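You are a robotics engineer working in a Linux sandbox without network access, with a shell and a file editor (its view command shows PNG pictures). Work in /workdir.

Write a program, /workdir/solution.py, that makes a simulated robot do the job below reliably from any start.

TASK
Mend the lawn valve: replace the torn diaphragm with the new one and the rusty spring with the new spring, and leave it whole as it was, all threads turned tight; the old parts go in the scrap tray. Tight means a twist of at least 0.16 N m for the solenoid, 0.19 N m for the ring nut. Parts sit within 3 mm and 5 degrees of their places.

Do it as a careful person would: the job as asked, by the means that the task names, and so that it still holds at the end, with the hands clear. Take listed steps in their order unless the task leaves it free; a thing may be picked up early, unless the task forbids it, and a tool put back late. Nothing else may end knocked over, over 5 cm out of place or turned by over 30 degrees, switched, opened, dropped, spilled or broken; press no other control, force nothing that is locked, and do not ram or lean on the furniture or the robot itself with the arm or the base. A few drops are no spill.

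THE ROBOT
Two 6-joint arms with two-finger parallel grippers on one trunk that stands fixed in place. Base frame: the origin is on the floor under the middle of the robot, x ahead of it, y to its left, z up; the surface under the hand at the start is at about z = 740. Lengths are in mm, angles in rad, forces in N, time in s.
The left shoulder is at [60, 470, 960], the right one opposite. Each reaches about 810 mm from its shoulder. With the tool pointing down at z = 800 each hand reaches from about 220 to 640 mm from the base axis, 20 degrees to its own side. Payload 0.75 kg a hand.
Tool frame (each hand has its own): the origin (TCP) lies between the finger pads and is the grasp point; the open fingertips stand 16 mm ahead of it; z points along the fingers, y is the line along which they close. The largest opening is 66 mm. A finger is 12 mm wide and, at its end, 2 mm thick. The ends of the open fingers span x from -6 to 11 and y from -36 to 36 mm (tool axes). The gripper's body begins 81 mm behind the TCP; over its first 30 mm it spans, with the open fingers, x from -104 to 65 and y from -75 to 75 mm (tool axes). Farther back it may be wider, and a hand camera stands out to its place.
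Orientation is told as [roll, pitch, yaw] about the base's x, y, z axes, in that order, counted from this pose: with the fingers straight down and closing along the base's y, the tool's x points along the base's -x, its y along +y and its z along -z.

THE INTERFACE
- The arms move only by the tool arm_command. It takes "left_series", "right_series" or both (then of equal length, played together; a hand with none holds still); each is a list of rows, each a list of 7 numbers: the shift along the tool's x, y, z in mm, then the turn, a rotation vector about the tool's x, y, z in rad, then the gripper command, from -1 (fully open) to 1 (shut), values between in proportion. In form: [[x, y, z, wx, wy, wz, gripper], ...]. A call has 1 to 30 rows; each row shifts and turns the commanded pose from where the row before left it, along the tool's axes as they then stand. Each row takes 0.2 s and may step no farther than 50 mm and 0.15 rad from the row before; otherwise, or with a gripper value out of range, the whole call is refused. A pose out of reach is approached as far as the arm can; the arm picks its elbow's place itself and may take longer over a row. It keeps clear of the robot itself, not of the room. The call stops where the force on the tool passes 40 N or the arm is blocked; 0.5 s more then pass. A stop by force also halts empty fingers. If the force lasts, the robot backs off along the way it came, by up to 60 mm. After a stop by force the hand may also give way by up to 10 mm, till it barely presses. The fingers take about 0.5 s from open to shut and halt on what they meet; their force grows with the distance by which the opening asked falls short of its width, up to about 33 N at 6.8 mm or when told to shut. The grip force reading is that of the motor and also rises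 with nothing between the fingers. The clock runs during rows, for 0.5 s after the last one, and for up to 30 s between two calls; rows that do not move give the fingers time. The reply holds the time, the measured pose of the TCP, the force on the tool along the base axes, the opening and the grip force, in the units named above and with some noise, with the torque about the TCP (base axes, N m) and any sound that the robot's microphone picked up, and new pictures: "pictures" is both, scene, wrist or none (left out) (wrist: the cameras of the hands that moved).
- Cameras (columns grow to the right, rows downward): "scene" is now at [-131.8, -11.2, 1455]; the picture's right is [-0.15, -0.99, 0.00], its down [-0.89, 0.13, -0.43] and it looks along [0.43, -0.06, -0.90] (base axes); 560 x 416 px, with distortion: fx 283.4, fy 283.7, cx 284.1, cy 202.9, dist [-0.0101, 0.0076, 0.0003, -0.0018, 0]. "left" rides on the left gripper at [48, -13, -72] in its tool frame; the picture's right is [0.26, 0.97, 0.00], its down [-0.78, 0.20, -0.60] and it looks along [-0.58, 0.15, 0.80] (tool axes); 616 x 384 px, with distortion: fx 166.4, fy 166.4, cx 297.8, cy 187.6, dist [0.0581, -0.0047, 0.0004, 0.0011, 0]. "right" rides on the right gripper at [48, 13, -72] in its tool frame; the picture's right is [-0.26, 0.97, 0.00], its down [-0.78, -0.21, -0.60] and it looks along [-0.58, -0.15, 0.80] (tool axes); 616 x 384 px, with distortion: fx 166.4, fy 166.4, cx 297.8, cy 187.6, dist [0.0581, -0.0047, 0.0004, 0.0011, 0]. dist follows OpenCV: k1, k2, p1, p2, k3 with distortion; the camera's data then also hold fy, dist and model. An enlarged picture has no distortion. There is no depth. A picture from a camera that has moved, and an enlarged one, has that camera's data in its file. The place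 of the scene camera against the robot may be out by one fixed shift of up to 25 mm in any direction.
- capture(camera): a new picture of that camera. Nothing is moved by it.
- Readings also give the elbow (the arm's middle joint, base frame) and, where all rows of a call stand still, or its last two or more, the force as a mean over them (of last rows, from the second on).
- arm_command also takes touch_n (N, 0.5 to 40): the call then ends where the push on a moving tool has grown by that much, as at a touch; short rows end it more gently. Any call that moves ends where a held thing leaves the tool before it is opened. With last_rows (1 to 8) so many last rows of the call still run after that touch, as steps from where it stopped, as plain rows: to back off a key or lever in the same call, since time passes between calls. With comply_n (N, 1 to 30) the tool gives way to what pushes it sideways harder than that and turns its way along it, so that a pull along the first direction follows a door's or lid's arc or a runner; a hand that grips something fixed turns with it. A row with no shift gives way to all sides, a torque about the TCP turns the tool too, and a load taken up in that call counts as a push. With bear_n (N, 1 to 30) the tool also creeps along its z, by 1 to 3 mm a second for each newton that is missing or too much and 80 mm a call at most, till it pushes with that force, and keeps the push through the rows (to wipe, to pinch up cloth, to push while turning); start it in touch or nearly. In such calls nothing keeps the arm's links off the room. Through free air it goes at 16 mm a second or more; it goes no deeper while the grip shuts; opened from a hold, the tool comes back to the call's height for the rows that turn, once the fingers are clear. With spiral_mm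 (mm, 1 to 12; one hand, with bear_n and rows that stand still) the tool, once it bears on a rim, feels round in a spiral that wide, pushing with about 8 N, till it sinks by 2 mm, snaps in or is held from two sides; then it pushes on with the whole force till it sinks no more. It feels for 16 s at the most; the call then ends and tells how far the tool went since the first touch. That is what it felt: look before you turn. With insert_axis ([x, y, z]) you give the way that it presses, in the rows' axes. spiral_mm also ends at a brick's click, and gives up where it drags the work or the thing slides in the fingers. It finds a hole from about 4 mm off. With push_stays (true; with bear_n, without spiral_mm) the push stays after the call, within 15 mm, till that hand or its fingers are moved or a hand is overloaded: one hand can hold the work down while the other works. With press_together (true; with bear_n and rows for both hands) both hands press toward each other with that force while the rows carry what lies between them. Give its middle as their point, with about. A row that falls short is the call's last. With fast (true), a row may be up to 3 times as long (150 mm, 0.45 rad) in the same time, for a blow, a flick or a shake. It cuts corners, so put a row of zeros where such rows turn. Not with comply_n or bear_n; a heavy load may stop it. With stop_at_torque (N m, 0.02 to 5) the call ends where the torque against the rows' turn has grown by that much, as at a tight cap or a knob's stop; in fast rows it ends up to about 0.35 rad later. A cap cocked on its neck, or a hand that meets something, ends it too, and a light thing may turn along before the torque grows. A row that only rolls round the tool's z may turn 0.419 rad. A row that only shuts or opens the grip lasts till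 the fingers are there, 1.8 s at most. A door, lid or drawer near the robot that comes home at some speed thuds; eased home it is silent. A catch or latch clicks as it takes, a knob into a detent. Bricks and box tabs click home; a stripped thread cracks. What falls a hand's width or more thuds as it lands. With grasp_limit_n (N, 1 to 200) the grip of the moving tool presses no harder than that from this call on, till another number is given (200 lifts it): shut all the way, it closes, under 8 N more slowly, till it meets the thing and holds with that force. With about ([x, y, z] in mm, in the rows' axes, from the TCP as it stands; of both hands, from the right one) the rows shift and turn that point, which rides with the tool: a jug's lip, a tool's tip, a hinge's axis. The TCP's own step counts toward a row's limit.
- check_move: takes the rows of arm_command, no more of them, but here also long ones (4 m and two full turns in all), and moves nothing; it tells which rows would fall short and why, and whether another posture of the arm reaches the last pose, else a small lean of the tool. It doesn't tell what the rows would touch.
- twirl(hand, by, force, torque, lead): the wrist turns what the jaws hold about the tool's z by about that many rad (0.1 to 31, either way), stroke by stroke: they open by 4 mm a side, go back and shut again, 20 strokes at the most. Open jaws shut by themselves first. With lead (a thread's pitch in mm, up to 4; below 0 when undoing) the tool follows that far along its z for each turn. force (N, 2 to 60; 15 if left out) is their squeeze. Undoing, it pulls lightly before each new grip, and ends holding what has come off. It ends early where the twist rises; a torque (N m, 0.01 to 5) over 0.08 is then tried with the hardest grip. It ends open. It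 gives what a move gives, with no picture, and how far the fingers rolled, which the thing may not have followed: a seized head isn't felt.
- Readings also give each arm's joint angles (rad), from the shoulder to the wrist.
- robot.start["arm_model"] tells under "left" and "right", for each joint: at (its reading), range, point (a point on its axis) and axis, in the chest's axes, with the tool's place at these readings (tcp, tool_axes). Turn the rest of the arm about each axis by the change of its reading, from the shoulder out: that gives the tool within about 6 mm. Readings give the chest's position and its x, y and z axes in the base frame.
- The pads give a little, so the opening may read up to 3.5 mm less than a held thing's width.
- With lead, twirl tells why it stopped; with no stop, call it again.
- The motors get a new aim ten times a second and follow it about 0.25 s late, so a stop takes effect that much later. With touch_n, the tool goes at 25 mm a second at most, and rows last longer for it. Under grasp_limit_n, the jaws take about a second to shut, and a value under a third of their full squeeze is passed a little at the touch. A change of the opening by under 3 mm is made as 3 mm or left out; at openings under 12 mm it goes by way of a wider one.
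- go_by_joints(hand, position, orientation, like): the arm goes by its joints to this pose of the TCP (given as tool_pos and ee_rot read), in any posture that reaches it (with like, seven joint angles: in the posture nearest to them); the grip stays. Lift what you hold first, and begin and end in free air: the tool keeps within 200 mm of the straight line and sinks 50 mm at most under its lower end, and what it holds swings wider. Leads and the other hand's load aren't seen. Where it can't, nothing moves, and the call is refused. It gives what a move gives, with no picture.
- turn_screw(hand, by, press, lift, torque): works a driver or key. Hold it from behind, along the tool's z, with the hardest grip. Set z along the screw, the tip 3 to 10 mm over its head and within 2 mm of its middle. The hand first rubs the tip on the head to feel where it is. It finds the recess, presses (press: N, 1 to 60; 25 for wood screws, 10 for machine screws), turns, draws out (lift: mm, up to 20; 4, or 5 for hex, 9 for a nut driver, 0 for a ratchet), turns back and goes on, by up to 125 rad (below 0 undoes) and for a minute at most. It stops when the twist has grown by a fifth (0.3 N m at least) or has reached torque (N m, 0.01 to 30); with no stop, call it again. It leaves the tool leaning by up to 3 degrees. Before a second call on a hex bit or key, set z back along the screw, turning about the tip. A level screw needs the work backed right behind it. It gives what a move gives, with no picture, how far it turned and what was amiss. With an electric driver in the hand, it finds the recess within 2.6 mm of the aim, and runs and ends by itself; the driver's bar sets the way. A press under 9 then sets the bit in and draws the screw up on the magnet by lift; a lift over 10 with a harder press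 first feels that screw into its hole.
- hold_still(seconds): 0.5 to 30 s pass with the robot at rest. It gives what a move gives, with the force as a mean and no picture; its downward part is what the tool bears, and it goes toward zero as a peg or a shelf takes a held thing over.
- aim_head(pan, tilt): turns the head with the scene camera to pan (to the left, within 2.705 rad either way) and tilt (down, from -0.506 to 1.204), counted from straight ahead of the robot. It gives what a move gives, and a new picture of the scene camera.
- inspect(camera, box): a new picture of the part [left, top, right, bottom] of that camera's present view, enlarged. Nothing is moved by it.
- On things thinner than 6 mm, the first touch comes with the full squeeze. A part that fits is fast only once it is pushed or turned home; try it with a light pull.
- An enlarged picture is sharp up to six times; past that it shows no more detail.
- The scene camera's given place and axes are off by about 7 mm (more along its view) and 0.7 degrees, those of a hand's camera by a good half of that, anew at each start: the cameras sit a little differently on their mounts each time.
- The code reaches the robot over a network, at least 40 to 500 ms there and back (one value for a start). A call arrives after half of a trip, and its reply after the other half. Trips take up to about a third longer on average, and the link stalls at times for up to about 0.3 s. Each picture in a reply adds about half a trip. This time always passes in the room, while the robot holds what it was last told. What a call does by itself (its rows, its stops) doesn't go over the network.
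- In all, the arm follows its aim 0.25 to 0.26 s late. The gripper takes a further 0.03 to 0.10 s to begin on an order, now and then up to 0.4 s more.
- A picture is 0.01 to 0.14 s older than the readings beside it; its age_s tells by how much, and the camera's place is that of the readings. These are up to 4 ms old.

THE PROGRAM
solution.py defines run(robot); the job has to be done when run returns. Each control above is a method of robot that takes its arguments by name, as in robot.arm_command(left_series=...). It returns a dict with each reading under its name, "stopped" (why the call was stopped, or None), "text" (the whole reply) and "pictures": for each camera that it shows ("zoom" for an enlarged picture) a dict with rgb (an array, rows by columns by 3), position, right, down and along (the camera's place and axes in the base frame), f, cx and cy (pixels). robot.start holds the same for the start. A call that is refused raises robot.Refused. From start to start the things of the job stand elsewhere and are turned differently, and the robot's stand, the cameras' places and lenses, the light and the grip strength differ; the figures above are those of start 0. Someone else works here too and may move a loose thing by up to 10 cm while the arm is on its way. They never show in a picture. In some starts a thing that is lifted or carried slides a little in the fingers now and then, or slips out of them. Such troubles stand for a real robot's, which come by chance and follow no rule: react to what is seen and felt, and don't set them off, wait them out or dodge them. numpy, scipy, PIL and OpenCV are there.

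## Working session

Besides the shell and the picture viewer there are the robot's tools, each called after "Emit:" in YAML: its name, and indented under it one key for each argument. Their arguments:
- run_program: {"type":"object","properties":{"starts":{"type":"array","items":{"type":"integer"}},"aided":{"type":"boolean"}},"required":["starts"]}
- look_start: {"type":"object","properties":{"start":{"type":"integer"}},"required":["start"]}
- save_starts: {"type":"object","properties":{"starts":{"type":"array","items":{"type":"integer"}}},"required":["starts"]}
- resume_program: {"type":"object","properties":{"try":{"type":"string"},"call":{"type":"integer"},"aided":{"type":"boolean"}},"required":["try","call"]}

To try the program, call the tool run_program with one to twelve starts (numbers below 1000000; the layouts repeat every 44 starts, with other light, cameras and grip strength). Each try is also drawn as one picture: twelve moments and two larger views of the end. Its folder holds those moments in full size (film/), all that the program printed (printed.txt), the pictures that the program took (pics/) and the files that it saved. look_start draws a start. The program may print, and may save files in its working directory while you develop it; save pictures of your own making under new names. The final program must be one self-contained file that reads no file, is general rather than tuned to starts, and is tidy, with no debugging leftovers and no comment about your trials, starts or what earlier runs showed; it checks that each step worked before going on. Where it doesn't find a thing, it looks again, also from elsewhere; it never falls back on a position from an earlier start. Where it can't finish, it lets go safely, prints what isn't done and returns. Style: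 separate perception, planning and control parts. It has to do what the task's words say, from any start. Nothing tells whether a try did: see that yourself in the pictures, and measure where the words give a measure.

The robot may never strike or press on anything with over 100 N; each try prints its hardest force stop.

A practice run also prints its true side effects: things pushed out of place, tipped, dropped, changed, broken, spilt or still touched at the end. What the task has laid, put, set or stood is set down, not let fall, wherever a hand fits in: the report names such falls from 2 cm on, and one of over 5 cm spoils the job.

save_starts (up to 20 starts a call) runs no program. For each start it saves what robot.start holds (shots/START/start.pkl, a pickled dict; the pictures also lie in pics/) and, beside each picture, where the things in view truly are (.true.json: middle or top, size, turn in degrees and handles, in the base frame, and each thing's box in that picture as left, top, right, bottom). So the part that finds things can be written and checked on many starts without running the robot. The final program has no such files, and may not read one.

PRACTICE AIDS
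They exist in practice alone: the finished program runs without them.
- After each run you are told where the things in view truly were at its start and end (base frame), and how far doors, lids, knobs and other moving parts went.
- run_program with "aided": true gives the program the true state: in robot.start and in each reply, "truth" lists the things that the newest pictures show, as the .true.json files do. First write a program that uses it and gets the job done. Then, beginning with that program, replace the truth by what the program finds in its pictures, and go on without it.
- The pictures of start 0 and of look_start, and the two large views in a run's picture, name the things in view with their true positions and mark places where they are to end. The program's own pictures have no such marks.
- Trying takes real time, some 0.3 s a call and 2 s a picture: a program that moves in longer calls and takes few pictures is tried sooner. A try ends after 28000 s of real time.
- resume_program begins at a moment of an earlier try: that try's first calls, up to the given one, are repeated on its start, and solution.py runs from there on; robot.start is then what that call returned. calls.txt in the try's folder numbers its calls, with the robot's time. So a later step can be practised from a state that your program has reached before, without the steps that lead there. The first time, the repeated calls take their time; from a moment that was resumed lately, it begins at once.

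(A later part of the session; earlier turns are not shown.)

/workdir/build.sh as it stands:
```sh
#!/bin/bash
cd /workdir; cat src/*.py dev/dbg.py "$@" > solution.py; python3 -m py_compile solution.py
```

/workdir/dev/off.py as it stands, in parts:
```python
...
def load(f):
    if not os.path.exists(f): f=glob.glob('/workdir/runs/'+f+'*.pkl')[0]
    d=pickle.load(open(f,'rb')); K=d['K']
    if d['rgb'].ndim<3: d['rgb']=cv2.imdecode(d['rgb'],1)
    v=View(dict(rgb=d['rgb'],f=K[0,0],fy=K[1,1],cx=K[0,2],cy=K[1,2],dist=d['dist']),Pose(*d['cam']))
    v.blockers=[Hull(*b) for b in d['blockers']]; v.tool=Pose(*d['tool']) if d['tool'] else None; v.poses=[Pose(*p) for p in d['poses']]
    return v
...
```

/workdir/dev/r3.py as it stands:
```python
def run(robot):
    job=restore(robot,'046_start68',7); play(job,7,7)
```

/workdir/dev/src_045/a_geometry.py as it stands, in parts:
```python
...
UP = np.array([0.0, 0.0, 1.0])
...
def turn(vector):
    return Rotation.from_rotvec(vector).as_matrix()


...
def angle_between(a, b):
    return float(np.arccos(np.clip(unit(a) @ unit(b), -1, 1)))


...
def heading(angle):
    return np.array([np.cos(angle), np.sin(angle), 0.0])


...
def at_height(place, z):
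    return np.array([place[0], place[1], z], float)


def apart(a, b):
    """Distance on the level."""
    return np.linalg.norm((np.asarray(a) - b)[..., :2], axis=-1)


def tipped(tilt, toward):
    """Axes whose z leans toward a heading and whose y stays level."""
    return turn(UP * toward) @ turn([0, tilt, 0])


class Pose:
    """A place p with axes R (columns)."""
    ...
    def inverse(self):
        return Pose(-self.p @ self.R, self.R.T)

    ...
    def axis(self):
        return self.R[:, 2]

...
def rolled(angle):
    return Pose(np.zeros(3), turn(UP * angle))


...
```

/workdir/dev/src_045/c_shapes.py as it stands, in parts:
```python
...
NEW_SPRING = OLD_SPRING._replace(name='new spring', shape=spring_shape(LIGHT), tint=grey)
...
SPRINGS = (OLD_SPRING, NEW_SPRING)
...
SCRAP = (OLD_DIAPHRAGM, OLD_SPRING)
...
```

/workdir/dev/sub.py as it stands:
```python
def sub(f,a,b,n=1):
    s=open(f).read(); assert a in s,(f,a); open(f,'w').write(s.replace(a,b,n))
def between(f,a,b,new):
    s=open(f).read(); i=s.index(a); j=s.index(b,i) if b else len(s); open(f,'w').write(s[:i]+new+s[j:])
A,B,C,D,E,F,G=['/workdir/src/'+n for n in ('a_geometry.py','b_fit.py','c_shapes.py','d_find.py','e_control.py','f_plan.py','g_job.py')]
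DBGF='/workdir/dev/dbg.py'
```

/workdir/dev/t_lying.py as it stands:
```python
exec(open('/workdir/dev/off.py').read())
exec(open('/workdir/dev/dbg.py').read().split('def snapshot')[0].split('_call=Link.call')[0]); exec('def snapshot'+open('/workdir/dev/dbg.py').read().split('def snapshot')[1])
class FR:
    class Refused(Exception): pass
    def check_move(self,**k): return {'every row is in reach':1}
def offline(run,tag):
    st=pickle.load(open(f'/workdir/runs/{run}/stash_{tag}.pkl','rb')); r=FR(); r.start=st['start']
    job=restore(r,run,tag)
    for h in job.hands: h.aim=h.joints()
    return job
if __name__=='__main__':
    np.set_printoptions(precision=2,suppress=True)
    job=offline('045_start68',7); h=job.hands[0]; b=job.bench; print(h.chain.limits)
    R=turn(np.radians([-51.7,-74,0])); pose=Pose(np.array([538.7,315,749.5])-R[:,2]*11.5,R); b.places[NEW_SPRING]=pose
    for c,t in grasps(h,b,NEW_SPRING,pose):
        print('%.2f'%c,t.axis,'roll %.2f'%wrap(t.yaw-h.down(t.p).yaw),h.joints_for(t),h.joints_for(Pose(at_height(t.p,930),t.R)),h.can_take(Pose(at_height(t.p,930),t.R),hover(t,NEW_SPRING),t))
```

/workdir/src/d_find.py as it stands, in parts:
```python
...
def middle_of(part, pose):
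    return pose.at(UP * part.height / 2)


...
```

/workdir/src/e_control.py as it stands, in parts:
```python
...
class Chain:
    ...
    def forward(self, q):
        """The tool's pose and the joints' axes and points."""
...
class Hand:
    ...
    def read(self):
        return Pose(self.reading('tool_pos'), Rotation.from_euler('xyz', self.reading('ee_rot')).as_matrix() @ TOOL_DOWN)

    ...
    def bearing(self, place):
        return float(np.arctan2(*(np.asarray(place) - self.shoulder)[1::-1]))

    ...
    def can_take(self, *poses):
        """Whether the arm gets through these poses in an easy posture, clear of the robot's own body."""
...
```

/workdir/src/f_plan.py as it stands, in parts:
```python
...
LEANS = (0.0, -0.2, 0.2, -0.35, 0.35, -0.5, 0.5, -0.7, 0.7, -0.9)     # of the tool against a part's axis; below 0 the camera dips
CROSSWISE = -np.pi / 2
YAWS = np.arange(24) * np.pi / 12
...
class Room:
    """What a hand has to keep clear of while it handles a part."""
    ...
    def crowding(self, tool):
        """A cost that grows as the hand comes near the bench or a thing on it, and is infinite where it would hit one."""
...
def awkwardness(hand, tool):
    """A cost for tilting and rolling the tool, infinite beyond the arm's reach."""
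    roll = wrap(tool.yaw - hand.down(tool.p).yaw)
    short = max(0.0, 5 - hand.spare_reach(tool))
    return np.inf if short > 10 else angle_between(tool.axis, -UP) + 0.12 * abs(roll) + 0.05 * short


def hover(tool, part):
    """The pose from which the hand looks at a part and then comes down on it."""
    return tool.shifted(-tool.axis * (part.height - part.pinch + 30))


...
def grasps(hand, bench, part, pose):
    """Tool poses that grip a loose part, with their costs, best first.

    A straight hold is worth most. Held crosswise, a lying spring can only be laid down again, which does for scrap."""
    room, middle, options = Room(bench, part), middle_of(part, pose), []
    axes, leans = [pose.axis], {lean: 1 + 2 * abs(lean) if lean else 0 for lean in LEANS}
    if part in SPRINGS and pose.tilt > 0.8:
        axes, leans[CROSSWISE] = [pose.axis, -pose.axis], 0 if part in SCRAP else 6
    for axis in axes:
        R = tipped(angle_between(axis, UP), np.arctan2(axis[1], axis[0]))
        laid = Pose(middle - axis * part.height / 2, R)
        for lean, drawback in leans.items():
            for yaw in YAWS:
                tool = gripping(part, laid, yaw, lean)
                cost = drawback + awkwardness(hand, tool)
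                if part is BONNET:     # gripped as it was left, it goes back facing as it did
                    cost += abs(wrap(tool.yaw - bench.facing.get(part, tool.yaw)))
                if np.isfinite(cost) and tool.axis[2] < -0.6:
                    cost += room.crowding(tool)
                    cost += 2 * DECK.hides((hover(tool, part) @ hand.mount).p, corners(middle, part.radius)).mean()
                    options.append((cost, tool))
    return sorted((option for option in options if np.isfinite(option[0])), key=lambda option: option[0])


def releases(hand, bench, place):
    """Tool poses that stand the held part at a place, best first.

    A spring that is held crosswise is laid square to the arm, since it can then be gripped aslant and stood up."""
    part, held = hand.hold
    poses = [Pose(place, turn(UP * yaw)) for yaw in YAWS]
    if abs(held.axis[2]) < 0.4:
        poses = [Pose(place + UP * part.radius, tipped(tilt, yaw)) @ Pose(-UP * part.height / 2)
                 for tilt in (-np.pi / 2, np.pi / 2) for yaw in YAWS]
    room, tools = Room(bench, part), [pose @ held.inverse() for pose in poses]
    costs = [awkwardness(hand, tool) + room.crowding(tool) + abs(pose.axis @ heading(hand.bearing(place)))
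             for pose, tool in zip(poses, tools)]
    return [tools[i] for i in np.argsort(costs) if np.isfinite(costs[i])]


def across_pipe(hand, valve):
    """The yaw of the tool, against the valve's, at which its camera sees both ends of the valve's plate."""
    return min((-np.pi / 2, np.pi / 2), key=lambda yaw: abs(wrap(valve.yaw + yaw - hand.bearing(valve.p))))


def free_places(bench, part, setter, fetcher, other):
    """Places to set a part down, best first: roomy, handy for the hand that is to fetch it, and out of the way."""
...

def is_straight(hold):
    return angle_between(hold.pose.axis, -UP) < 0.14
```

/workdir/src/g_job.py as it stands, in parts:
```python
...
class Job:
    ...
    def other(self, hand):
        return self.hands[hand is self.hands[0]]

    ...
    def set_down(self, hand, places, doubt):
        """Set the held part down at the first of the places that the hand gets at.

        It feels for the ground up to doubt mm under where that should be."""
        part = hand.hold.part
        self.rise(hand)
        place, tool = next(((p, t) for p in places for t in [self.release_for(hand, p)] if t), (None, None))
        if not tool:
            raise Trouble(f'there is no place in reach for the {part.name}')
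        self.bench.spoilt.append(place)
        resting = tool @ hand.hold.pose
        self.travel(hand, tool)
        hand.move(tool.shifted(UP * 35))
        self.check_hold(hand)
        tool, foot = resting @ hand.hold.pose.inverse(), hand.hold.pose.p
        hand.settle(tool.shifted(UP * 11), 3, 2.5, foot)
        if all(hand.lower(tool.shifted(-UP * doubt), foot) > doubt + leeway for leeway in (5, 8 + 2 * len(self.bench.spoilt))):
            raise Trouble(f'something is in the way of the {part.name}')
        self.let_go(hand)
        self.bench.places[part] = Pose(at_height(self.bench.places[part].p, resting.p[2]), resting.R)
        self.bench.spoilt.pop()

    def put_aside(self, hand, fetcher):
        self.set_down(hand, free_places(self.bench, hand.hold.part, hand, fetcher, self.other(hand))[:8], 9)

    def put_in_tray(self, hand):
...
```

Emit:
resume_program:
  try: "046_start68"
  call: 347
  aided: true

```text
start 68: the program ran to its end; ended at 839 s after 368 calls; force stops 0; side effects: none; picture: runs/047_start68/film.png
truly, at the start (base frame, mm): lawn valve body middle [450.0, 124.0, 775.0], turned -79.0 degrees; new diaphragm middle [437.0, 350.0, 758.0], turned 46.0 degrees; new spring middle [539.0, 323.0, 750.0], turned -123.0 degrees; valve bonnet middle [450.0, 124.0, 823.0], turned -79.0 degrees; solenoid middle [450.0, 124.0, 856.0], turned -79.0 degrees; ring nut middle [450.0, 124.0, 810.0], turned -79.0 degrees; scrap top [479.0, -247.0, 744.0], turned -117.0 degrees; valve spares board middle [459.0, 359.0, 744.0], turned -125.0 degrees; diffuser middle [310.0, -100.0, 752.0], turned -79.0 degrees; scrap tray middle [479.0, -247.0, 754.0], turned -117.0 degrees
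truly, at the end (base frame, mm): lawn valve body middle [450.0, 124.0, 775.0], turned -79.0 degrees; new diaphragm middle [450.0, 123.0, 810.0], turned 64.0 degrees; new spring middle [450.0, 123.0, 816.0], turned 47.0 degrees; valve bonnet middle [302.0, 177.0, 759.0], turned -131.0 degrees; solenoid middle [302.0, 177.0, 792.0], turned -131.0 degrees; ring nut middle [302.0, 177.0, 750.0], turned 48.0 degrees; torn diaphragm middle [486.0, -216.0, 753.0], turned -171.0 degrees; rusty spring middle [460.0, -277.0, 755.0], turned 176.0 degrees; scrap top [480.0, -249.0, 744.0], turned -117.0 degrees; valve spares board middle [459.0, 359.0, 744.0], turned -125.0 degrees; diffuser middle [310.0, -100.0, 752.0], turned -79.0 degrees; leaflet middle [750.0, 62.0, 873.0], turned -95.0 degrees; diffuser middle [510.0, -420.0, 752.0], turned -4.0 degrees; scrap tray middle [480.0, -249.0, 754.0], turned -117.0 degrees; carbon mini cartridge middle [630.0, -460.0, 783.0], turned 10.0 degrees
Trying again: something is in the way of the left hand.
Trying again: the left hand did not get within [ 2.8  4.6 -3.2] mm of its place.
Trying again: something is in the way of the left hand.
Trying again: something is in the way of the left hand.
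```

```bash
cd /workdir; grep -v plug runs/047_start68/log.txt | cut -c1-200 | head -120
```

```text
[ 347  419] #### step 7 put in the new spring
[ 347  419] > pick new spring left
[ 348  419]  grasp left (array([541.5, 323. , 761.4]), 'tilt', array([0.3, 0.5]), 'roll -0.2') cost 3.93 1 checks
[ 356  430]  fit_part new spring 2 [540.  324.9 750.5] d [1.6 0.1 0.1] tilt [-50.2 -78. ] share 0.75 126 T[539, 323, 750] y-123.0 t90
[ 362  438]  gripped left [542.  324.8 761.3] tilt [-1.2 -2.2] w 19.4 19.8 F [-0.6  0.  -1.3] M [-0.02, -0.07, 0.04] lag [  1 -24  -8  -1  -3   2] q6 -0.28
[ 365  441]  fit_held new spring pinch [ 2.6 -0.2 10.7] d [ 1.9 -0.2  0. ] lean -90.1 was -89.8 share 0.66 58 w 19.4 T[539, 324, 917] y-119.0 t91
[ 365  441] places new spring [[340, 68], [328, 524], [564, 192], [612, 556]]
[ 365  441] > set_down left  
[ 369  448]  fit_held new spring pinch [ 2.5 -0.4 10.8] d [-0.2 -0.2  0. ] lean -90.4 was -90.1 share 0.84 56 w 19.4 T[340, 61, 781] y-63.0 t93
[ 380  459]  lowered short 4.8 in 9 calls, off [ 0.6 -3.6]
[ 380  459]   left [343.8  67.  756.8] tilt [-0.9  0.1] w 18.7 17.4 F [-3.1  4.2  3. ] M [-0.03, -0.07, 0.02] lag [ -2 -10 -10  -2  -2   0] q6 1.49
[ 382  462] > pick new spring left
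[ 383  462]  grasp left (array([333.2,  60.1, 759. ]), 'tilt', array([ 24.9, -43.2]), 'roll 1.5') cost 4.75 1 checks
[ 388  470]  fit_part new spring 1 [336.6  60.2 756.8] d [-4.  -4.2  6.4] tilt [ 49.1 -77.3] share 0.78 64 T[333, 61, 750] y-55.0 t90
[ 388  470] > pick new spring left
[ 389  470]  grasp left (array([330.3,  53.5, 764.9]), 'tilt', array([ 37.1, -37.8]), 'roll 1.3') cost 4.73 1 checks
[ 394  475]  fit_part new spring 2 [340.3  63.9 755.1] d [ 3.7  3.8 -1.7] tilt [ 46.5 -82.3] share 0.59 128 T[333, 61, 750] y-55.0 t90
[ 405  487]  TROUBLE in settle something is in the way of the left hand
[ 406  489] MOVED new spring [333.0, 61.0, 750.0] [323.0, 77.0, 750.0] last seen at 405
[ 407  490] > lookouts 
[ 413  497] fit_part new spring 1 [328.   84.7 751.4] d [ 2.   0.7 -1. ] tilt [ 38.5 -77.9] share 0.73 64 T[323, 77, 750] y-57.0 t90
[ 413  497] > pick new spring left
[ 414  497]  grasp left (array([321.7,  79.1, 760.1]), 'tilt', array([ 30.6, -37.6]), 'roll 1.2') cost 5.98 1 checks
[ 418  505]  fit_part new spring 1 [327.4  78.1 756.6] d [-0.6 -6.7  5.3] tilt [ 44.8 -76.8] share 0.81 64 T[323, 77, 750] y-57.0 t90
[ 418  505] > pick new spring left
[ 419  505]  grasp left (array([330.6,  79.9, 767.6]), 'tilt', array([-0.6,  0.9]), 'roll 1.5') cost 6.20 1 checks
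[ 424  513]  fit_part new spring 2 [327.9  83.7 750.8] d [ 0.5  5.7 -5.8] tilt [ 41.8 -81.7] share 0.75 126 T[323, 77, 750] y-57.0 t90
[ 424  513] > pick new spring left
[ 425  513]  grasp left (array([330.7,  85.2, 761.9]), 'tilt', array([ 0.8, -1.6]), 'roll 1.4') cost 6.34 1 checks
[ 430  520]  fit_part new spring 2 [327.8  84.  750.9] d [-0.1  0.3  0.1] tilt [ 40.9 -82.8] share 0.70 126 T[323, 77, 750] y-57.0 t90
[ 440  531]  settle took 9
[ 441  533]  gripped left [329.   87.1 761.2] tilt [ 1.3 -1.8] w 19.4 22.2 F [ 0.5 -1.9  0.4] M [0.11, -0.01, -0.01] lag [ -1 -16 -15   4   2   4] q6 1.48
[ 444  536]  fit_held new spring pinch [ 1.1 -0.5 10.4] d [-0.3 -0.5  0.2] lean -90.4 was -89.9 share 0.64 55 w 19.3 T[324, 80, 919] y-59.0 t90
[ 444  536] places new spring [[340, 68], [328, 524], [564, 192], [612, 556]]
[ 444  536] > set_down left  
[ 448  539]  fit_held new spring pinch [ 0.8 -0.4 10.9] d [-0.3  0.   0.5] lean -91.0 was -90.4 share 0.84 55 w 19.3 T[338, 60, 788] y-53.0 t92
[ 460  552]  lowered short 2.6 in 11 calls, off [ 0.1 -1.2]
[ 460  552]   left [341.8  68.1 754.9] tilt [ 0.3 -0.9] w 19.3 19.3 F [-3.3  3.5  5.5] M [-0.1, -0.02, 0.07] lag [  6   1 -10   5   3  -3] q6 1.50
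[ 462  554] > pick new spring left
[ 463  554]  grasp left (array([332.7,  62.5, 759. ]), 'tilt', array([ 24.9, -43.2]), 'roll 1.5') cost 4.85 1 checks
[ 468  562]  fit_part new spring 1 [338.5  61.5 756. ] d [-1.7 -5.3  5.5] tilt [-46.8  76. ] share 0.58 64 T[335, 61, 750] y-56.0 t90
[ 468  562] > pick new spring left
[ 469  562]  grasp left (array([332.2,  55.1, 764.2]), 'tilt', array([ 36.1, -37.7]), 'roll 1.2') cost 4.33 1 checks
[ 474  568]  fit_part new spring 2 [341.5  64.  755.4] d [ 3.1  2.5 -0.5] tilt [ 46.8 -81.2] share 0.56 128 T[335, 61, 750] y-56.0 t90
[ 496  589]  TROUBLE in settle the left hand did not get within [ 2.8  4.6 -3.2] mm of its place
[ 497  591] MOVED new spring [335.0, 61.0, 750.0] [320.0, 90.0, 750.0] last seen at 496
[ 498  592] > lookouts 
[ 504  600] fit_part new spring 1 [293.7 -90.6 760.9] d [  3.7 -10.6   8.6] tilt [-11.   69.4] share 0.84 25 T[320, 90, 750] y122.0 t90
[ 505  600] fit_part new spring 1 [325.5  97.2 751.4] d [-0.5  1.2 -0.9] tilt [ 41.2 -84.1] share 0.73 64 T[320, 90, 750] y122.0 t90
[ 505  600] > pick new spring left
[ 506  600]  grasp left (array([328. ,  98.5, 762.6]), 'tilt', array([ 1.6, -3.2]), 'roll 1.4') cost 6.41 1 checks
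[ 513  612]  fit_part new spring 2 [324.   96.5 749.6] d [-1.5 -0.8 -1.8] tilt [ 44.1 -78.6] share 0.83 126 T[320, 90, 750] y122.0 t90
[ 516  617]  gripped left [326.7  98.3 761.5] tilt [-0.  0.] w 19.4 22.8 F [ 0.4 -0.9  0. ] M [0.08, 0.05, 0.02] lag [ -1 -19  -9   0   2   0] q6 1.47
[ 519  620]  fit_held new spring pinch [ 1.1 -0.1 12. ] d [-0.6 -0.1  0.1] lean -89.9 was -89.8 share 0.71 56 w 19.4 T[317, 93, 922] y125.0 t90
[ 519  620] places new spring [[340, 68], [328, 524], [564, 192], [612, 556]]
[ 519  620] > set_down left  
[ 523  624]  fit_held new spring pinch [ 0.1  0.4 14.7] d [-1.1  0.5  2.7] lean -88.9 was -89.9 share 0.90 51 w 19.4 T[337, 57, 787] y126.0 t90
[ 533  633]  lowered short 4.5 in 9 calls, off [-0.  -0.4]
[ 533  633]   left [341.7  68.4 760.6] tilt [-1.2  0.9] w 19.4 22.5 F [-0.6  2.   4.1] M [-0.13, -0.14, -0.03] lag [ -2 -10   1   0  -2   0] q6 1.52
[ 535  636] > pick new spring left
[ 536  636]  grasp left (array([332.5,  63.3, 759. ]), 'tilt', array([ 24.9, -43.2]), 'roll 1.5') cost 4.88 1 checks
[ 541  643]  fit_part new spring 1 [338.7  60.4 756.2] d [-1.2 -7.1  5.8] tilt [-50.1  73.6] share 0.62 64 T[334, 60, 750] y128.0 t90
[ 541  643] > pick new spring left
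[ 542  643]  grasp left (array([332.7,  53.7, 764.4]), 'tilt', array([ 38. , -36.2]), 'roll 1.3') cost 4.19 1 checks
[ 547  649]  fit_part new spring 2 [338.4  61.5 756. ] d [-0.3  1.1 -0.2] tilt [-52.9  71.9] share 0.59 128 T[334, 60, 750] y128.0 t90
[ 562  664]  TROUBLE in settle something is in the way of the left hand
[ 564  667] > lookouts 
[ 570  674] fit_part new spring 1 [293.8 -90.6 760.2] d [ 3.8 -8.6  7.9] tilt [-11.7  70.7] share 0.77 31 T[334, 60, 750] y128.0 t90
[ 571  674] fit_part new spring 1 [334.4  71.4 765.4] d [-3.6  5.4 13.1] tilt [67.4 38.5] share 0.70 64 T[334, 60, 750] y128.0 t90
[ 571  674] > pick new spring left
[ 572  674]  grasp left (array([338.9,  64.3, 771. ]), 'tilt', array([22.7, 12.9]), 'roll -0.1') cost 3.62 1 checks
[ 577  682]  fit_part new spring 2 [339.2  65.  751.7] d [  4.3  -6.3 -10. ] tilt [ 49.9 -74.1] share 0.83 126 T[334, 60, 750] y128.0 t90
[ 577  682] > pick new spring left
[ 578  682]  grasp left (array([332.1,  60.3, 760.4]), 'tilt', array([ 27.5, -40.8]), 'roll 1.6') cost 4.86 1 checks
[ 586  695]  fit_part new spring 2 [341.1  62.4 755.3] d [ 1.9 -2.6  3.6] tilt [-48.1  73.8] share 0.66 128 T[334, 60, 750] y128.0 t90
[ 607  716]  TROUBLE in settle something is in the way of the left hand
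[ 609  720] > lookouts 
[ 615  727] fit_part new spring 1 [336.6  65.6 744.8] d [ 0.6 -0.4 -7.5] tilt [ 50.5 -72. ] share 0.72 64 T[334, 60, 750] y128.0 t90
[ 615  727] > pick new spring left
[ 616  727]  grasp left (array([329. ,  61.5, 759.8]), 'tilt', array([ 27.5, -39.1]), 'roll 1.6') cost 5.37 1 checks
[ 623  738]  fit_part new spring 2 [341.3  62.6 755.3] d [ 5.5 -3.7  4.4] tilt [-49.7  73.4] share 0.62 128 T[334, 60, 750] y128.0 t90
[ 623  738] > pick new spring left
[ 624  738]  grasp left (array([335.3,  55.8, 763.4]), 'tilt', array([ 38.1, -36.6]), 'roll 1.3') cost 4.28 1 checks
[ 629  745]  fit_part new spring 2 [340.3  62.5 755.5] d [-1.  -0.1  0.2] tilt [-49.3  73.9] share 0.69 128 T[334, 60, 750] y128.0 t90
[ 643  759]  settle took 13
[ 644  762]  MOVED new spring [334.0, 60.0, 750.0] [337.0, 54.0, 750.0] last seen at 643
[ 644  762]  gripped left [337.6  51.4 764.3] tilt [ 36.7 -37. ] w 19.0 19.4 F [ 3.2 -0.8 11.6] M [-0.06, -0.32, -0.12] lag [ -5   6  11 -32  -5  -3] q6 1.95
[ 645  763]  MOVED new spring [337.0, 54.0, 750.0] [328.0, 64.0, 757.0] last seen at 644
[ 647  765]  fit_held new spring pinch [ 0.8  0.4 11.8] d [-2.9  0.4 -0.1] lean 40.6 was 40.3 share 0.51 53 w 19.0 T[327, 64, 916] y127.0 t91
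[ 647  765] places new spring [[340, 68], [328, 524], [564, 192], [612, 556]]
[ 647  765] > set_down left  
[ 651  773]  fit_held new spring pinch [ 1.3  0.1 11.4] d [ 0.5 -0.3 -0.4] lean 38.6 was 40.6 share 0.81 53 w 18.8 T[334, 66, 784] y-11.0 t177
[ 659  782]  lowered short 14.3 in 6 calls, off [ 1. -2.]
[ 659  782]   left [336.7  59.5 767.4] tilt [ 32.2 -19.4] w 18.8 19.5 F [ 3.9 -9.5 -4.7] M [-0.01, -0.09, -0.01] lag [  4 -30 -19   2   9   0] q6 -0.79
[ 663  786]  lowered short 14.6 in 4 calls, off [ 1.2 -2.5]
[ 663  786]   left [336.8  59.3 767.8] tilt [ 31.3 -19.6] w 18.8 19.3 F [ 2.3 -4.4 -3.2] M [-0.01, -0.05, -0.09] lag [  4 -30 -19   2   9   0] q6 -0.78
[ 665  789] > pick new spring left
[ 666  789]  grasp left (array([342.4,  63.9, 764.8]), 'tilt', array([0., 0.]), 'roll 0.0') cost 0.00 1 checks
[ 671  794]  fit_part new spring 2 [338.9  66.9 751.1] d [-2.3  1.4 -1.2] tilt [-0.2  0. ] share 0.67 128 T[334, 61, 751] y-11.0 t180
[ 678  803]  gripped left [341.4  64.4 764. ] tilt [-0.6 -0.2] w 18.8 20.3 F [-0.4  0.7 -0.5] M [-0.04, -0.03, 0.04] lag [  0 -25 -15   0   5  -1] q6 0.03
[ 681  806]  fit_held new spring pinch [ 4.1 -0.2 11. ] d [ 0.5 -0.2 -0.4] lean -1.4 was -0.5 share 0.82 55 w 18.8 T[334, 61, 917] y-11.0 t180
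[ 681  806] > insert new spring
[ 683  809]  plate [452.  128.3 740.8] d [-0.6 -0.4] yaw 96.8 share 1.00 95 T[450, 124, 775] y-79.0 t0
[ 684  809]  fit_held new spring pinch [ 5.3 -0.5 11.4] d [ 1.2 -0.3  0.5] lean -0.3 was -1.4 share 0.81 54 w 18.8 T[449, 126, 918] y48.0 t179
[ 686  811]  plate [452.9 128.7 740.8] d [0.9 0.4] yaw 96.9 share 1.00 81 T[450, 124, 775] y-79.0 t0
[ 697  822]  settle took 11
[ 708  832]  lowered short 2.1 in 11 calls, off [-0.2 -1. ]
[ 708  832]   left [458.  129.  830.4] tilt [-1. -0.] w 18.8 20.0 F [-8.   5.6  3.3] M [-0.11, -0.04, 0.04] lag [  4 -11  -5   2  -9   2] q6 0.82
[ 710  835] > find_in_valve new spring
[ 712  836]  plate [452.4 128.4 740.8] d [-0.6 -0.3] yaw 96.8 share 1.00 78 T[450, 124, 775] y-79.0 t0
[ 715  839]  seated new spring miss [ 0.8 -1.1 -1.8] t4 share 0.77 128 look True T[450, 123, 816] y47.0 t180 T[450, 124, 775] y-79.0 t0
[ 715  839] === stash 8 at call 715
[ 715  839] steps done
```

```bash
cd /workdir && cat > /tmp/e.py <<'EOF'
exec(open('/workdir/dev/sub.py').read())
sub(F,'''    room, middle, options = Room(bench, part), middle_of(part, pose), []
    axes, leans = [pose.axis], {lean: 1 + 2 * abs(lean) if lean else 0 for lean in LEANS}
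    if part in SPRINGS and pose.tilt > 0.8:
        axes, leans[CROSSWISE] = [pose.axis, -pose.axis], 0 if part in SCRAP else 6
''','''    room, middle, options = Room(bench, part), middle_of(part, pose), []
    lying = part in SPRINGS and pose.tilt > 0.8
    axes, leans = [pose.axis], {lean: 1 + 2 * abs(lean) if lean else 0 for lean in LEANS if lean <= 0 or not lying}
    if lying:
        axes, leans[CROSSWISE] = [pose.axis, -pose.axis], 0 if part in SCRAP else 6
''')
between(F,'def releases(','def across_pipe','''def lying_at(part, place, toward):
    return Pose(place + UP * part.radius, tipped(np.pi / 2, toward)) @ Pose(-UP * part.height / 2)


def releases(hand, bench, place):
    """Tool poses that stand the held part at a place, best first.

    A spring that is held crosswise is laid square to the arm, since it can then be gripped aslant and stood up."""
    part, held = hand.hold
    poses = [Pose(place, turn(UP * yaw)) for yaw in YAWS]
    if is_crosswise(hand.hold):
        poses = [lying_at(part, place, yaw) @ rolled(spin) for spin in (0, np.pi) for yaw in YAWS]
    room, tools = Room(bench, part), [pose @ held.inverse() for pose in poses]
    costs = [awkwardness(hand, tool) + room.crowding(tool) + abs(pose.axis @ heading(hand.bearing(place)))
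             for pose, tool in zip(poses, tools)]
    return [tools[i] for i in np.argsort(costs) if np.isfinite(costs[i])]


def regrip_cost(hand, bench, part, place):
    """The cost of the best grasp of a spring that lies at a place, square to the arm."""
    options = grasps(hand, bench, part, lying_at(part, place, hand.bearing(place) + np.pi / 2))
    return options[0][0] if options else np.inf


''')
sub(F,'''def is_straight(hold):
    return angle_between(hold.pose.axis, -UP) < 0.14''','''def is_straight(hold):
    return angle_between(hold.pose.axis, -UP) < 0.14


def is_crosswise(hold):
    return abs(hold.pose.axis[2]) < 0.4''')
sub(G,'''        self.set_down(hand, free_places(self.bench, hand.hold.part, hand, fetcher, self.other(hand))[:8], 9)
''','''        part = hand.hold.part
        places = free_places(self.bench, part, hand, fetcher, self.other(hand))[:8]
        if part is NEW_SPRING and is_crosswise(hand.hold):
            places.sort(key=partial(regrip_cost, fetcher, self.bench, part))
        self.set_down(hand, places, 9)
''')
EOF
python3 /tmp/e.py && cat > /tmp/t.py <<'EOF'
src=open('/workdir/dev/t_lying.py').read().split("if __name__")[0]; exec(src)
import time
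np.set_printoptions(precision=2,suppress=True)
for run in ['046_start68','046_start24','046_start55','046_start74','046_start73','046_start65','045_start75','045_start76','045_start77','045_start78','045_start80','045_start82','045_start84','045_start85','045_start86','045_start61','044_start54','044_start66']:
    job=offline(run,7); h=job.worker; b=job.bench; b.places.pop(NEW_SPRING,None)
    t=time.time(); out=[]
    for p in free_places(b,NEW_SPRING,h,h,job.other(h))[:8]:
        o=grasps(h,b,NEW_SPRING,lying_at(NEW_SPRING,p,h.bearing(p)+np.pi/2))
        ok=[c for c,t_ in o[:30] if c<6 and h.can_take(Pose(at_height(t_.p,930),t_.R),hover(t_,NEW_SPRING),t_)]
        out.append('%s %.1f/%s'%(p[:2].astype(int),o[0][0] if o else np.inf,'%.1f'%ok[0] if ok else '-'))
    print(run,h.side,' | '.join(out),'%.1fs'%(time.time()-t))
# rotation equivalence
print(np.allclose((lying_at(NEW_SPRING,np.zeros(3),1.0)@rolled(np.pi)).R,tipped(-np.pi/2,1.0+np.pi)))
EOF
python3 /tmp/t.py
```

```text
046_start68 left [340  68] 6.4/- | [328 524] 4.2/4.2 | [564 192] 6.5/- | [612 556] 4.3/4.3 | [436 588] 4.2/4.2 | [452 592] 4.2/4.2 | [540 588] 4.2/4.2 | [520 592] 4.2/4.2 0.4s
046_start24 left [340  68] 6.4/- | [324 532] 4.2/4.2 | [612 556] 4.3/4.3 | [424 588] 4.2/4.2 | [444 592] 4.2/4.2 | [528 588] 4.2/4.2 | [508 592] 4.2/4.2 | [564 204] 6.4/- 0.4s
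046_start55 left [508 188] 6.4/- | [272 148] 6.6/- | [552 468] 4.2/4.2 | [264 -32] 6.6/- | [412 584] 4.2/4.2 | [316 584] 4.2/4.2 | [392 588] 4.2/4.2 | [336 588] 4.2/4.2 0.4s
046_start74 left [352  64] 6.4/- | [540 232] 4.2/4.2 | [608 596] 4.2/4.2 | [308 572] 4.2/4.2 | [288 332] 4.2/4.2 | [624 508] 4.2/4.2 | [264 292] 4.2/4.2 | [280 452] 4.2/4.2 0.4s
046_start73 left [552 204] 4.2/4.2 | [404 340] 4.2/4.2 | [488 212] 4.2/4.2 | [616 428] 4.2/4.2 | [620 396] 4.2/4.2 | [544 512] 4.2/4.2 | [328  28] 6.4/- | [328  80] 6.4/- 0.4s
046_start65 left [352 212] 4.4/4.4 | [392  76] 4.6/4.6 | [588 252] 4.4/4.4 | [324 544] 4.2/4.2 | [312 472] 4.5/4.5 | [468 672] 4.2/4.2 | [584 668] 4.2/4.2 | [564 672] 4.2/4.2 0.4s
045_start75 left [308 100] 6.4/- | [292 104] 6.4/- | [520 512] 4.4/4.4 | [460 536] 4.2/4.2 | [440 540] 4.2/4.2 | [324 536] 4.2/4.2 | [420 544] 4.2/4.2 | [344 540] 4.2/4.2 0.4s
045_start76 left [308 -28] 6.4/- | [280 204] 4.2/4.2 | [360 224] 4.2/4.2 | [476 308] 4.2/4.2 | [520 380] 4.2/4.2 | [528 412] 4.2/4.2 | [508 544] 4.2/4.2 | [524 472] 4.2/4.2 0.4s
045_start77 left [424  44] 6.4/- | [288 216] 4.2/4.2 | [612 400] 4.2/4.2 | [608 340] 4.3/4.3 | [360 204] 4.2/4.2 | [552 256] 4.2/4.2 | [396 588] 4.2/4.2 | [316 560] 4.2/4.2 0.4s
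045_start78 left [340  52] 6.4/- | [568 456] 4.2/4.2 | [528 228] 6.4/- | [508 252] 6.4/- | [468 272] 6.4/- | [336 212] 4.2/4.2 | [296 600] 4.2/4.2 | [432 756] 4.3/4.3 0.4s
045_start80 left [376  12] 4.2/4.2 | [300 124] 6.4/- | [556 524] 4.7/4.7 | [480 560] 4.6/4.6 | [400 564] 4.2/4.2 | [552 180] 4.8/4.8 | [328 532] 4.2/4.2 | [612 304] 6.4/- 0.4s
045_start82 left [336   8] 6.4/- | [512 200] 4.4/4.4 | [276 176] 5.4/5.4 | [568 484] 5.4/5.4 | [324 572] 4.2/4.2 | [380 556] 4.2/4.2 | [396 552] 4.2/4.2 | [508 716] 5.4/5.4 0.4s
045_start84 left [472 268] 4.2/4.2 | [352  40] 5.8/5.8 | [256 196] 6.5/- | [256 108] 6.5/- | [256 -60] 4.4/4.4 | [320 344] 4.8/4.8 | [296 340] 4.2/4.2 0.3s
045_start85 left [336  96] 6.4/- | [532 332] 4.2/4.2 | [528 160] 5.4/5.4 0.1s
045_start86 left [408  32] 4.6/4.6 | [500 432] 4.2/4.2 | [452 212] 6.4/- | [356 556] 4.2/4.2 | [336 560] 4.2/4.2 | [264 -52] 4.6/4.6 | [316 564] 4.2/4.2 | [352 756] 5.4/5.4 0.4s
045_start61 left [360  48] 6.2/- | [436 252] 4.8/4.8 | [356 472] 4.2/4.2 | [424 492] 4.2/4.2 | [396 488] 4.2/4.2 | [400 756] 5.4/5.4 | [548 676] 4.3/4.3 0.4s
044_start54 right [284 -20] 6.4/- | [ 412 -304] 4.9/4.9 | [ 484 -312] 4.9/4.9 | [ 524 -300] 4.2/4.2 | [ 504 -308] 4.2/4.2 | [ 360 -176] 4.7/4.7 | [ 308 -152] 6.4/- | [ 328 -448] 5.4/5.4 0.4s
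044_start66 left [288   4] 6.4/- | [616 448] 4.2/4.2 | [332 496] 4.2/4.2 | [400 524] 4.2/4.2 | [416 528] 4.2/4.2 | [500 524] 4.2/4.2 | [480 528] 4.2/4.2 | [308 368] 4.2/4.2 0.4s
True
```

```bash
cd /workdir && cat > /tmp/e.py <<'EOF'
exec(open('/workdir/dev/sub.py').read())
sub(G,'''places.sort(key=partial(regrip_cost, fetcher, self.bench, part))''','''places.sort(key=lambda place: np.round(regrip_cost(fetcher, self.bench, part, place)))''')
EOF
python3 /tmp/e.py && ./build.sh dev/r3.py
```

```text
(no output)
```

Emit:
resume_program:
  try: "046_start68"
  call: 347
  aided: true

```text
start 68: the program ran to its end; ended at 600 s after 150 calls; force stops 1, the hardest at 43 N; side effects: none; picture: runs/048_start68/film.png
truly, at the start (base frame, mm): lawn valve body middle [450.0, 124.0, 775.0], turned -79.0 degrees; new diaphragm middle [437.0, 350.0, 758.0], turned 46.0 degrees; new spring middle [539.0, 323.0, 750.0], turned -123.0 degrees; valve bonnet middle [450.0, 124.0, 823.0], turned -79.0 degrees; solenoid middle [450.0, 124.0, 856.0], turned -79.0 degrees; ring nut middle [450.0, 124.0, 810.0], turned -79.0 degrees; scrap top [479.0, -247.0, 744.0], turned -117.0 degrees; valve spares board middle [459.0, 359.0, 744.0], turned -125.0 degrees; diffuser middle [310.0, -100.0, 752.0], turned -79.0 degrees; scrap tray middle [479.0, -247.0, 754.0], turned -117.0 degrees
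truly, at the end (base frame, mm): lawn valve body middle [450.0, 124.0, 775.0], turned -79.0 degrees; new diaphragm middle [450.0, 123.0, 810.0], turned 62.0 degrees; new spring middle [450.0, 123.0, 816.0], turned 160.0 degrees; valve bonnet middle [302.0, 177.0, 759.0], turned -131.0 degrees; solenoid middle [302.0, 177.0, 792.0], turned -131.0 degrees; ring nut middle [302.0, 177.0, 750.0], turned 48.0 degrees; torn diaphragm middle [486.0, -216.0, 753.0], turned -171.0 degrees; rusty spring middle [460.0, -277.0, 755.0], turned 176.0 degrees; scrap top [480.0, -249.0, 744.0], turned -117.0 degrees; valve spares board middle [459.0, 359.0, 744.0], turned -125.0 degrees; diffuser middle [310.0, -100.0, 752.0], turned -79.0 degrees; leaflet middle [750.0, 62.0, 873.0], turned -95.0 degrees; diffuser middle [510.0, -420.0, 752.0], turned -4.0 degrees; scrap tray middle [480.0, -249.0, 754.0], turned -117.0 degrees; carbon mini cartridge middle [630.0, -460.0, 783.0], turned 10.0 degrees
Trying again: the left arm was stopped: stopped in row 1 (left hand): the force on the tool passed its limit at 43 N (the readings are from after the stop); the commanded pose is now the measured one.
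```

```bash
cd /workdir; grep -v plug runs/048_start68/log.txt | cut -c1-220 | head -70
```

```text
[ 347  419] #### step 7 put in the new spring
[ 347  419] > pick new spring left
[ 348  419]  grasp left (array([541.5, 323. , 761.4]), 'tilt', array([0.3, 0.5]), 'roll -0.2') cost 4.28 1 checks
[ 356  430]  fit_part new spring 2 [539.9 324.8 750.8] d [ 1.6 -0.1  0.4] tilt [-50.1 -76.8] share 0.73 126 T[539, 323, 750] y-123.0 t90
[ 370  444]  settle took 11
[ 371  446]  gripped left [542.5 325.1 760.8] tilt [-0.7 -1.5] w 19.4 22.3 F [-2.1  1.2 -0.3] M [-0.02, -0.04, -0.01] lag [  0 -25  -9  -2  -2   0] q6 -0.29
[ 374  449]  fit_held new spring pinch [ 2.9 -0.2  9.9] d [ 2.2 -0.2  0. ] lean -90.3 was -89.9 share 0.63 57 w 19.4 T[534, 326, 921] y-119.0 t90
[ 374  449] places new spring [[340, 68], [328, 524], [564, 192], [612, 556]]
[ 374  449] > set_down left  
[ 378  455]  fit_held new spring pinch [ 3.2 -0.5 10. ] d [ 0.3 -0.3  0.1] lean -90.7 was -90.3 share 0.71 55 w 18.8 T[327, 524, 783] y-163.0 t91
[ 387  464]  STOPPED arm_command stopped in row 1 (left hand): the force on the tool passed its limit at 43 N (the readings are from after the stop); the commanded pose is now the measured one
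[ 387  464]  TROUBLE in lower the left arm was stopped: stopped in row 1 (left hand): the force on the tool passed its limit at 43 N (the readings are from after the stop); the commanded pose is now the measured one
[ 389  467] places new spring [[340, 68], [380, 568], [564, 192], [612, 556]]
[ 389  467] > set_down left  
[ 394  477]  fit_held new spring pinch [0.9 0.3 9.8] d [-2.3  0.9 -0.2] lean -90.3 was -90.7 share 0.36 56 w 18.6 T[384, 573, 789] y21.0 t90
[ 404  487]  lowered short 5.1 in 9 calls, off [ 0.3 -0.6]
[ 404  487]   left [378.5 571.7 756.6] tilt [0.8 0.1] w 18.7 19.7 F [-4.  -2.4 11.5] M [-0.11, -0.08, -0.05] lag [  2  -5 -10  -4  -1  -8] q6 1.57
[ 406  490] > pick new spring left
[ 407  490]  grasp left (array([382.8, 557.9, 757.8]), 'tilt', array([37.1,  9.9]), 'roll -1.6') cost 4.17 1 checks
[ 413  502]  fit_part new spring 2 [383.3 571.6 757.3] d [3.1 4.2 6.9] tilt [85.  27.4] share 0.82 125 T[377, 570, 750] y20.0 t90
[ 413  502] > pick new spring left
[ 414  502]  grasp left (array([386.4, 562.3, 764.8]), 'tilt', array([35.9, 11.6]), 'roll -1.5') cost 3.64 1 checks
[ 419  509]  fit_part new spring 2 [382.2 571.4 757. ] d [-1.1 -0.2 -0.3] tilt [85.4 24.3] share 0.88 128 T[377, 570, 750] y20.0 t90
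[ 426  518]  gripped left [384.2 562.  765.1] tilt [35.9 10.4] w 19.4 19.2 F [ 0.   0.8 -0.6] M [-0.01, -0.08, -0.03] lag [  1 -20  -6   1   4  -4] q6 -0.60
[ 429  521]  fit_held new spring pinch [ 1.5  0.2 11.4] d [-0.1  0.2  0.1] lean -51.6 was -51.4 share 0.75 56 w 19.4 T[378, 571, 916] y19.0 t90
[ 429  521] places new spring [[340, 68], [380, 568], [564, 192], [612, 556]]
[ 429  521] > set_down left  
[ 430  521]  check_move: (row 6: the arm would meet the robot's body; short by 10.0 mm and 0.0 
[ 435  531]  fit_held new spring pinch [ 1.5 -0.  11.2] d [ 0.1 -0.3 -0.2] lean -51.1 was -51.6 share 0.63 57 w 19.4 T[336, 64, 783] y98.0 t177
[ 442  538]  lowered short 14.7 in 6 calls, off [ 0.7 -0.6]
[ 442  538]   left [334.8  61.9 767.7] tilt [ 36.3 -37.2] w 19.6 19.9 F [ 1.  -0.4  4.4] M [0.0, 0.12, -0.04] lag [-10 -10   2   1   1   6] q6 2.31
[ 446  542]  lowered short 15.0 in 4 calls, off [ 0.6 -0.9]
[ 446  542]   left [334.3  61.5 767.8] tilt [ 36.6 -38.1] w 19.6 19.5 F [ 2.1 -2.8  4.5] M [-0.04, 0.02, 0.03] lag [-10 -11   4   0  -1   6] q6 2.32
[ 448  545] > pick new spring left
[ 449  545]  grasp left (array([341.7,  65.5, 764.8]), 'tilt', array([0., 0.]), 'roll -0.0') cost 0.00 1 checks
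[ 455  557]  fit_part new spring 2 [338.7  70.  751.4] d [-1.9  2.8 -0.9] tilt [-0.7  0.1] share 0.68 128 T[334, 64, 752] y98.0 t177
[ 465  569]  gripped left [339.2  68.3 764.5] tilt [-0.9  0.1] w 19.0 19.0 F [0.  0.1 0.4] M [-0.08, -0.04, -0.01] lag [ -1 -27  -9   5  -2   3] q6 -0.03
[ 468  572]  fit_held new spring pinch [ 1.7 -0.1 11.2] d [-0.1 -0.1 -0.4] lean -1.1 was -0.1 share 0.83 54 w 19.0 T[334, 64, 918] y98.0 t180
[ 468  572] > insert new spring
[ 470  575]  plate [451.9 128.2 740.8] d [-0.6 -0.5] yaw 96.9 share 1.00 94 T[450, 124, 775] y-79.0 t0
[ 471  575]  fit_held new spring pinch [ 1.7 -0.  11.3] d [-0.1  0.1  0.1] lean -0.9 was -1.1 share 0.87 54 w 19.0 T[450, 125, 919] y162.0 t179
[ 473  578]  plate [452.9 128.7 740.8] d [0.9 0.5] yaw 96.9 share 1.00 80 T[450, 124, 775] y-79.0 t0
[ 490  594]  lowered short 0.4 in 9 calls, off [ 0.7 -0.1]
[ 490  594]   left [454.9 128.8 828.5] tilt [ 0.  -1.2] w 19.0 19.2 F [ 1.5 -2.5  7. ] M [0.1, 0.09, 0.01] lag [  1 -15   3   3  -8   0] q6 0.86
[ 492  597] > find_in_valve new spring
[ 494  598]  plate [452.8 128.2 740.8] d [-0.1 -0.4] yaw 96.9 share 1.00 72 T[450, 124, 775] y-79.0 t0
[ 497  600]  seated new spring miss [ 0.7  0.  -0.9] t4 share 0.81 128 look True T[450, 123, 816] y160.0 t180 T[450, 124, 775] y-79.0 t0
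[ 497  600] === stash 8 at call 497
[ 497  600] steps done
```

```bash
cd /workdir && cat > /tmp/t.py <<'EOF'
exec(open('/workdir/dev/t_lying.py').read().split("if __name__")[0])
np.set_printoptions(precision=1,suppress=True,linewidth=200)
job=offline('046_start68',7); h=job.hands[0]
N=pickle.load(open('/workdir/runs/048_start68/nudges.pkl','rb'))
for r in N:
    if 376<=r['n']<=388 or 395<=r['n']<=404:
        f=lambda q:h.chain.forward(q)[0].p
        print(r['n'],r['by'],f(r['q0']),'->',f(r['q1']),'aim',f(r['aim1']),'F',r['F'],'lag',(1000*(r['aim1']-r['q1'])).round())
# distribution of Fz in lower
rows=[]
for f in glob.glob('/workdir/runs/04[456]_start*/nudges.pkl'):
    N=pickle.load(open(f,'rb'))
    for r in N:
        if r['by']=='lower':
            hh=job.hands[r['side']=='right']
            p0,p1=hh.chain.forward(r['q0'])[0].p,hh.chain.forward(r['q1'])[0].p
            rows.append((r['F'][2],p0[2]-p1[2],apart(p1,hh.chain.shoulder),f.split('/')[-2],r['n']))
F=np.array([r[:3] for r in rows]); print(len(F),np.percentile(F[:,0],[50,90,99,99.9,100]))
for r in sorted(rows,reverse=True)[:25]: print('%.1f moved %.1f dist %.0f'%r[:3],r[3:])
mv=F[F[:,1]>2]; print('moving',np.percentile(mv[:,0],[50,90,99,100]))
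EOF
python3 /tmp/t.py
```

```text
Traceback (most recent call last):
  File "/tmp/t.py", line 4, in <module>
    N=pickle.load(open('/workdir/runs/048_start68/nudges.pkl','rb'))
                  ~~~~^^^^^^^^^^^^^^^^^^^^^^^^^^^^^^^^^^^^^^^^^^^^^
FileNotFoundError: [Errno 2] No such file or directory: '/workdir/runs/048_start68/nudges.pkl'
```

```bash
cd /workdir && ls runs/048_start68 | head -20; sed -n 376,390p runs/048_start68/calls.txt | cut -c1-200; sed -i "s#^N=pickle.load(open('/workdir/runs/048.*#N=[]#" /tmp/t.py && python3 /tmp/t.py
```

```text
calls.txt
film
film.png
log.txt
pics
printed.txt
solution.py
stash_8.pkl
z_0356_new_spring0.jpg
z_0356_new_spring0.pkl
z_0356_new_spring1.jpg
z_0356_new_spring1.pkl
z_0374_held_new_spring0.jpg
z_0374_held_new_spring0.pkl
z_0374_places.png
z_0378_held_new_spring0.jpg
z_0378_held_new_spring0.pkl
z_0389_places.png
z_0394_held_new_spring0.jpg
z_0394_held_new_spring0.pkl
376 453.4 s arm_command
377 455.3 s arm_command
378 455.5 s inspect
379 456.9 s arm_command
380 457.8 s arm_command
381 458.7 s arm_command
382 459.6 s arm_command
383 460.5 s arm_command
384 461.4 s arm_command
385 462.3 s arm_command
386 463.2 s arm_command
387 464.5 s arm_command
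388 466.4 s arm_command
389 467.3 s go_by_joints
390 467.8 s check_move
1861 [ 2.9 13.  20.4 29.8 34.7]
34.7 moved 0.4 dist 302 ('044_start65', 124)
33.2 moved -0.1 dist 303 ('045_start65', 153)
29.2 moved -0.0 dist 358 ('046_start55', 279)
28.7 moved 0.1 dist 370 ('045_start80', 325)
28.3 moved 0.2 dist 358 ('046_start55', 278)
27.9 moved 0.2 dist 302 ('044_start65', 123)
27.7 moved -0.2 dist 302 ('046_start65', 144)
27.1 moved 0.3 dist 360 ('045_start82', 304)
26.0 moved 0.2 dist 303 ('045_start65', 152)
25.3 moved 0.3 dist 374 ('046_start74', 312)
25.0 moved 0.3 dist 357 ('046_start55', 277)
23.9 moved 0.1 dist 379 ('046_start68', 137)
22.3 moved 0.6 dist 370 ('045_start80', 324)
21.8 moved -0.0 dist 377 ('046_start30', 148)
21.4 moved 0.3 dist 302 ('046_start65', 143)
21.4 moved -0.1 dist 366 ('046_start74', 150)
20.9 moved 0.6 dist 360 ('045_start82', 303)
20.6 moved 0.2 dist 371 ('045_start61', 160)
20.5 moved 0.1 dist 378 ('045_start68', 171)
20.3 moved 0.1 dist 474 ('044_start59', 294)
20.1 moved 1.4 dist 421 ('045_start78', 243)
20.0 moved 2.1 dist 257 ('044_start72', 218)
19.9 moved 2.4 dist 277 ('045_start85', 258)
19.9 moved 0.5 dist 394 ('045_start84', 411)
19.9 moved 0.0 dist 397 ('045_start84', 295)
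moving [ 2.2  4.4 15.7 20. ]
```

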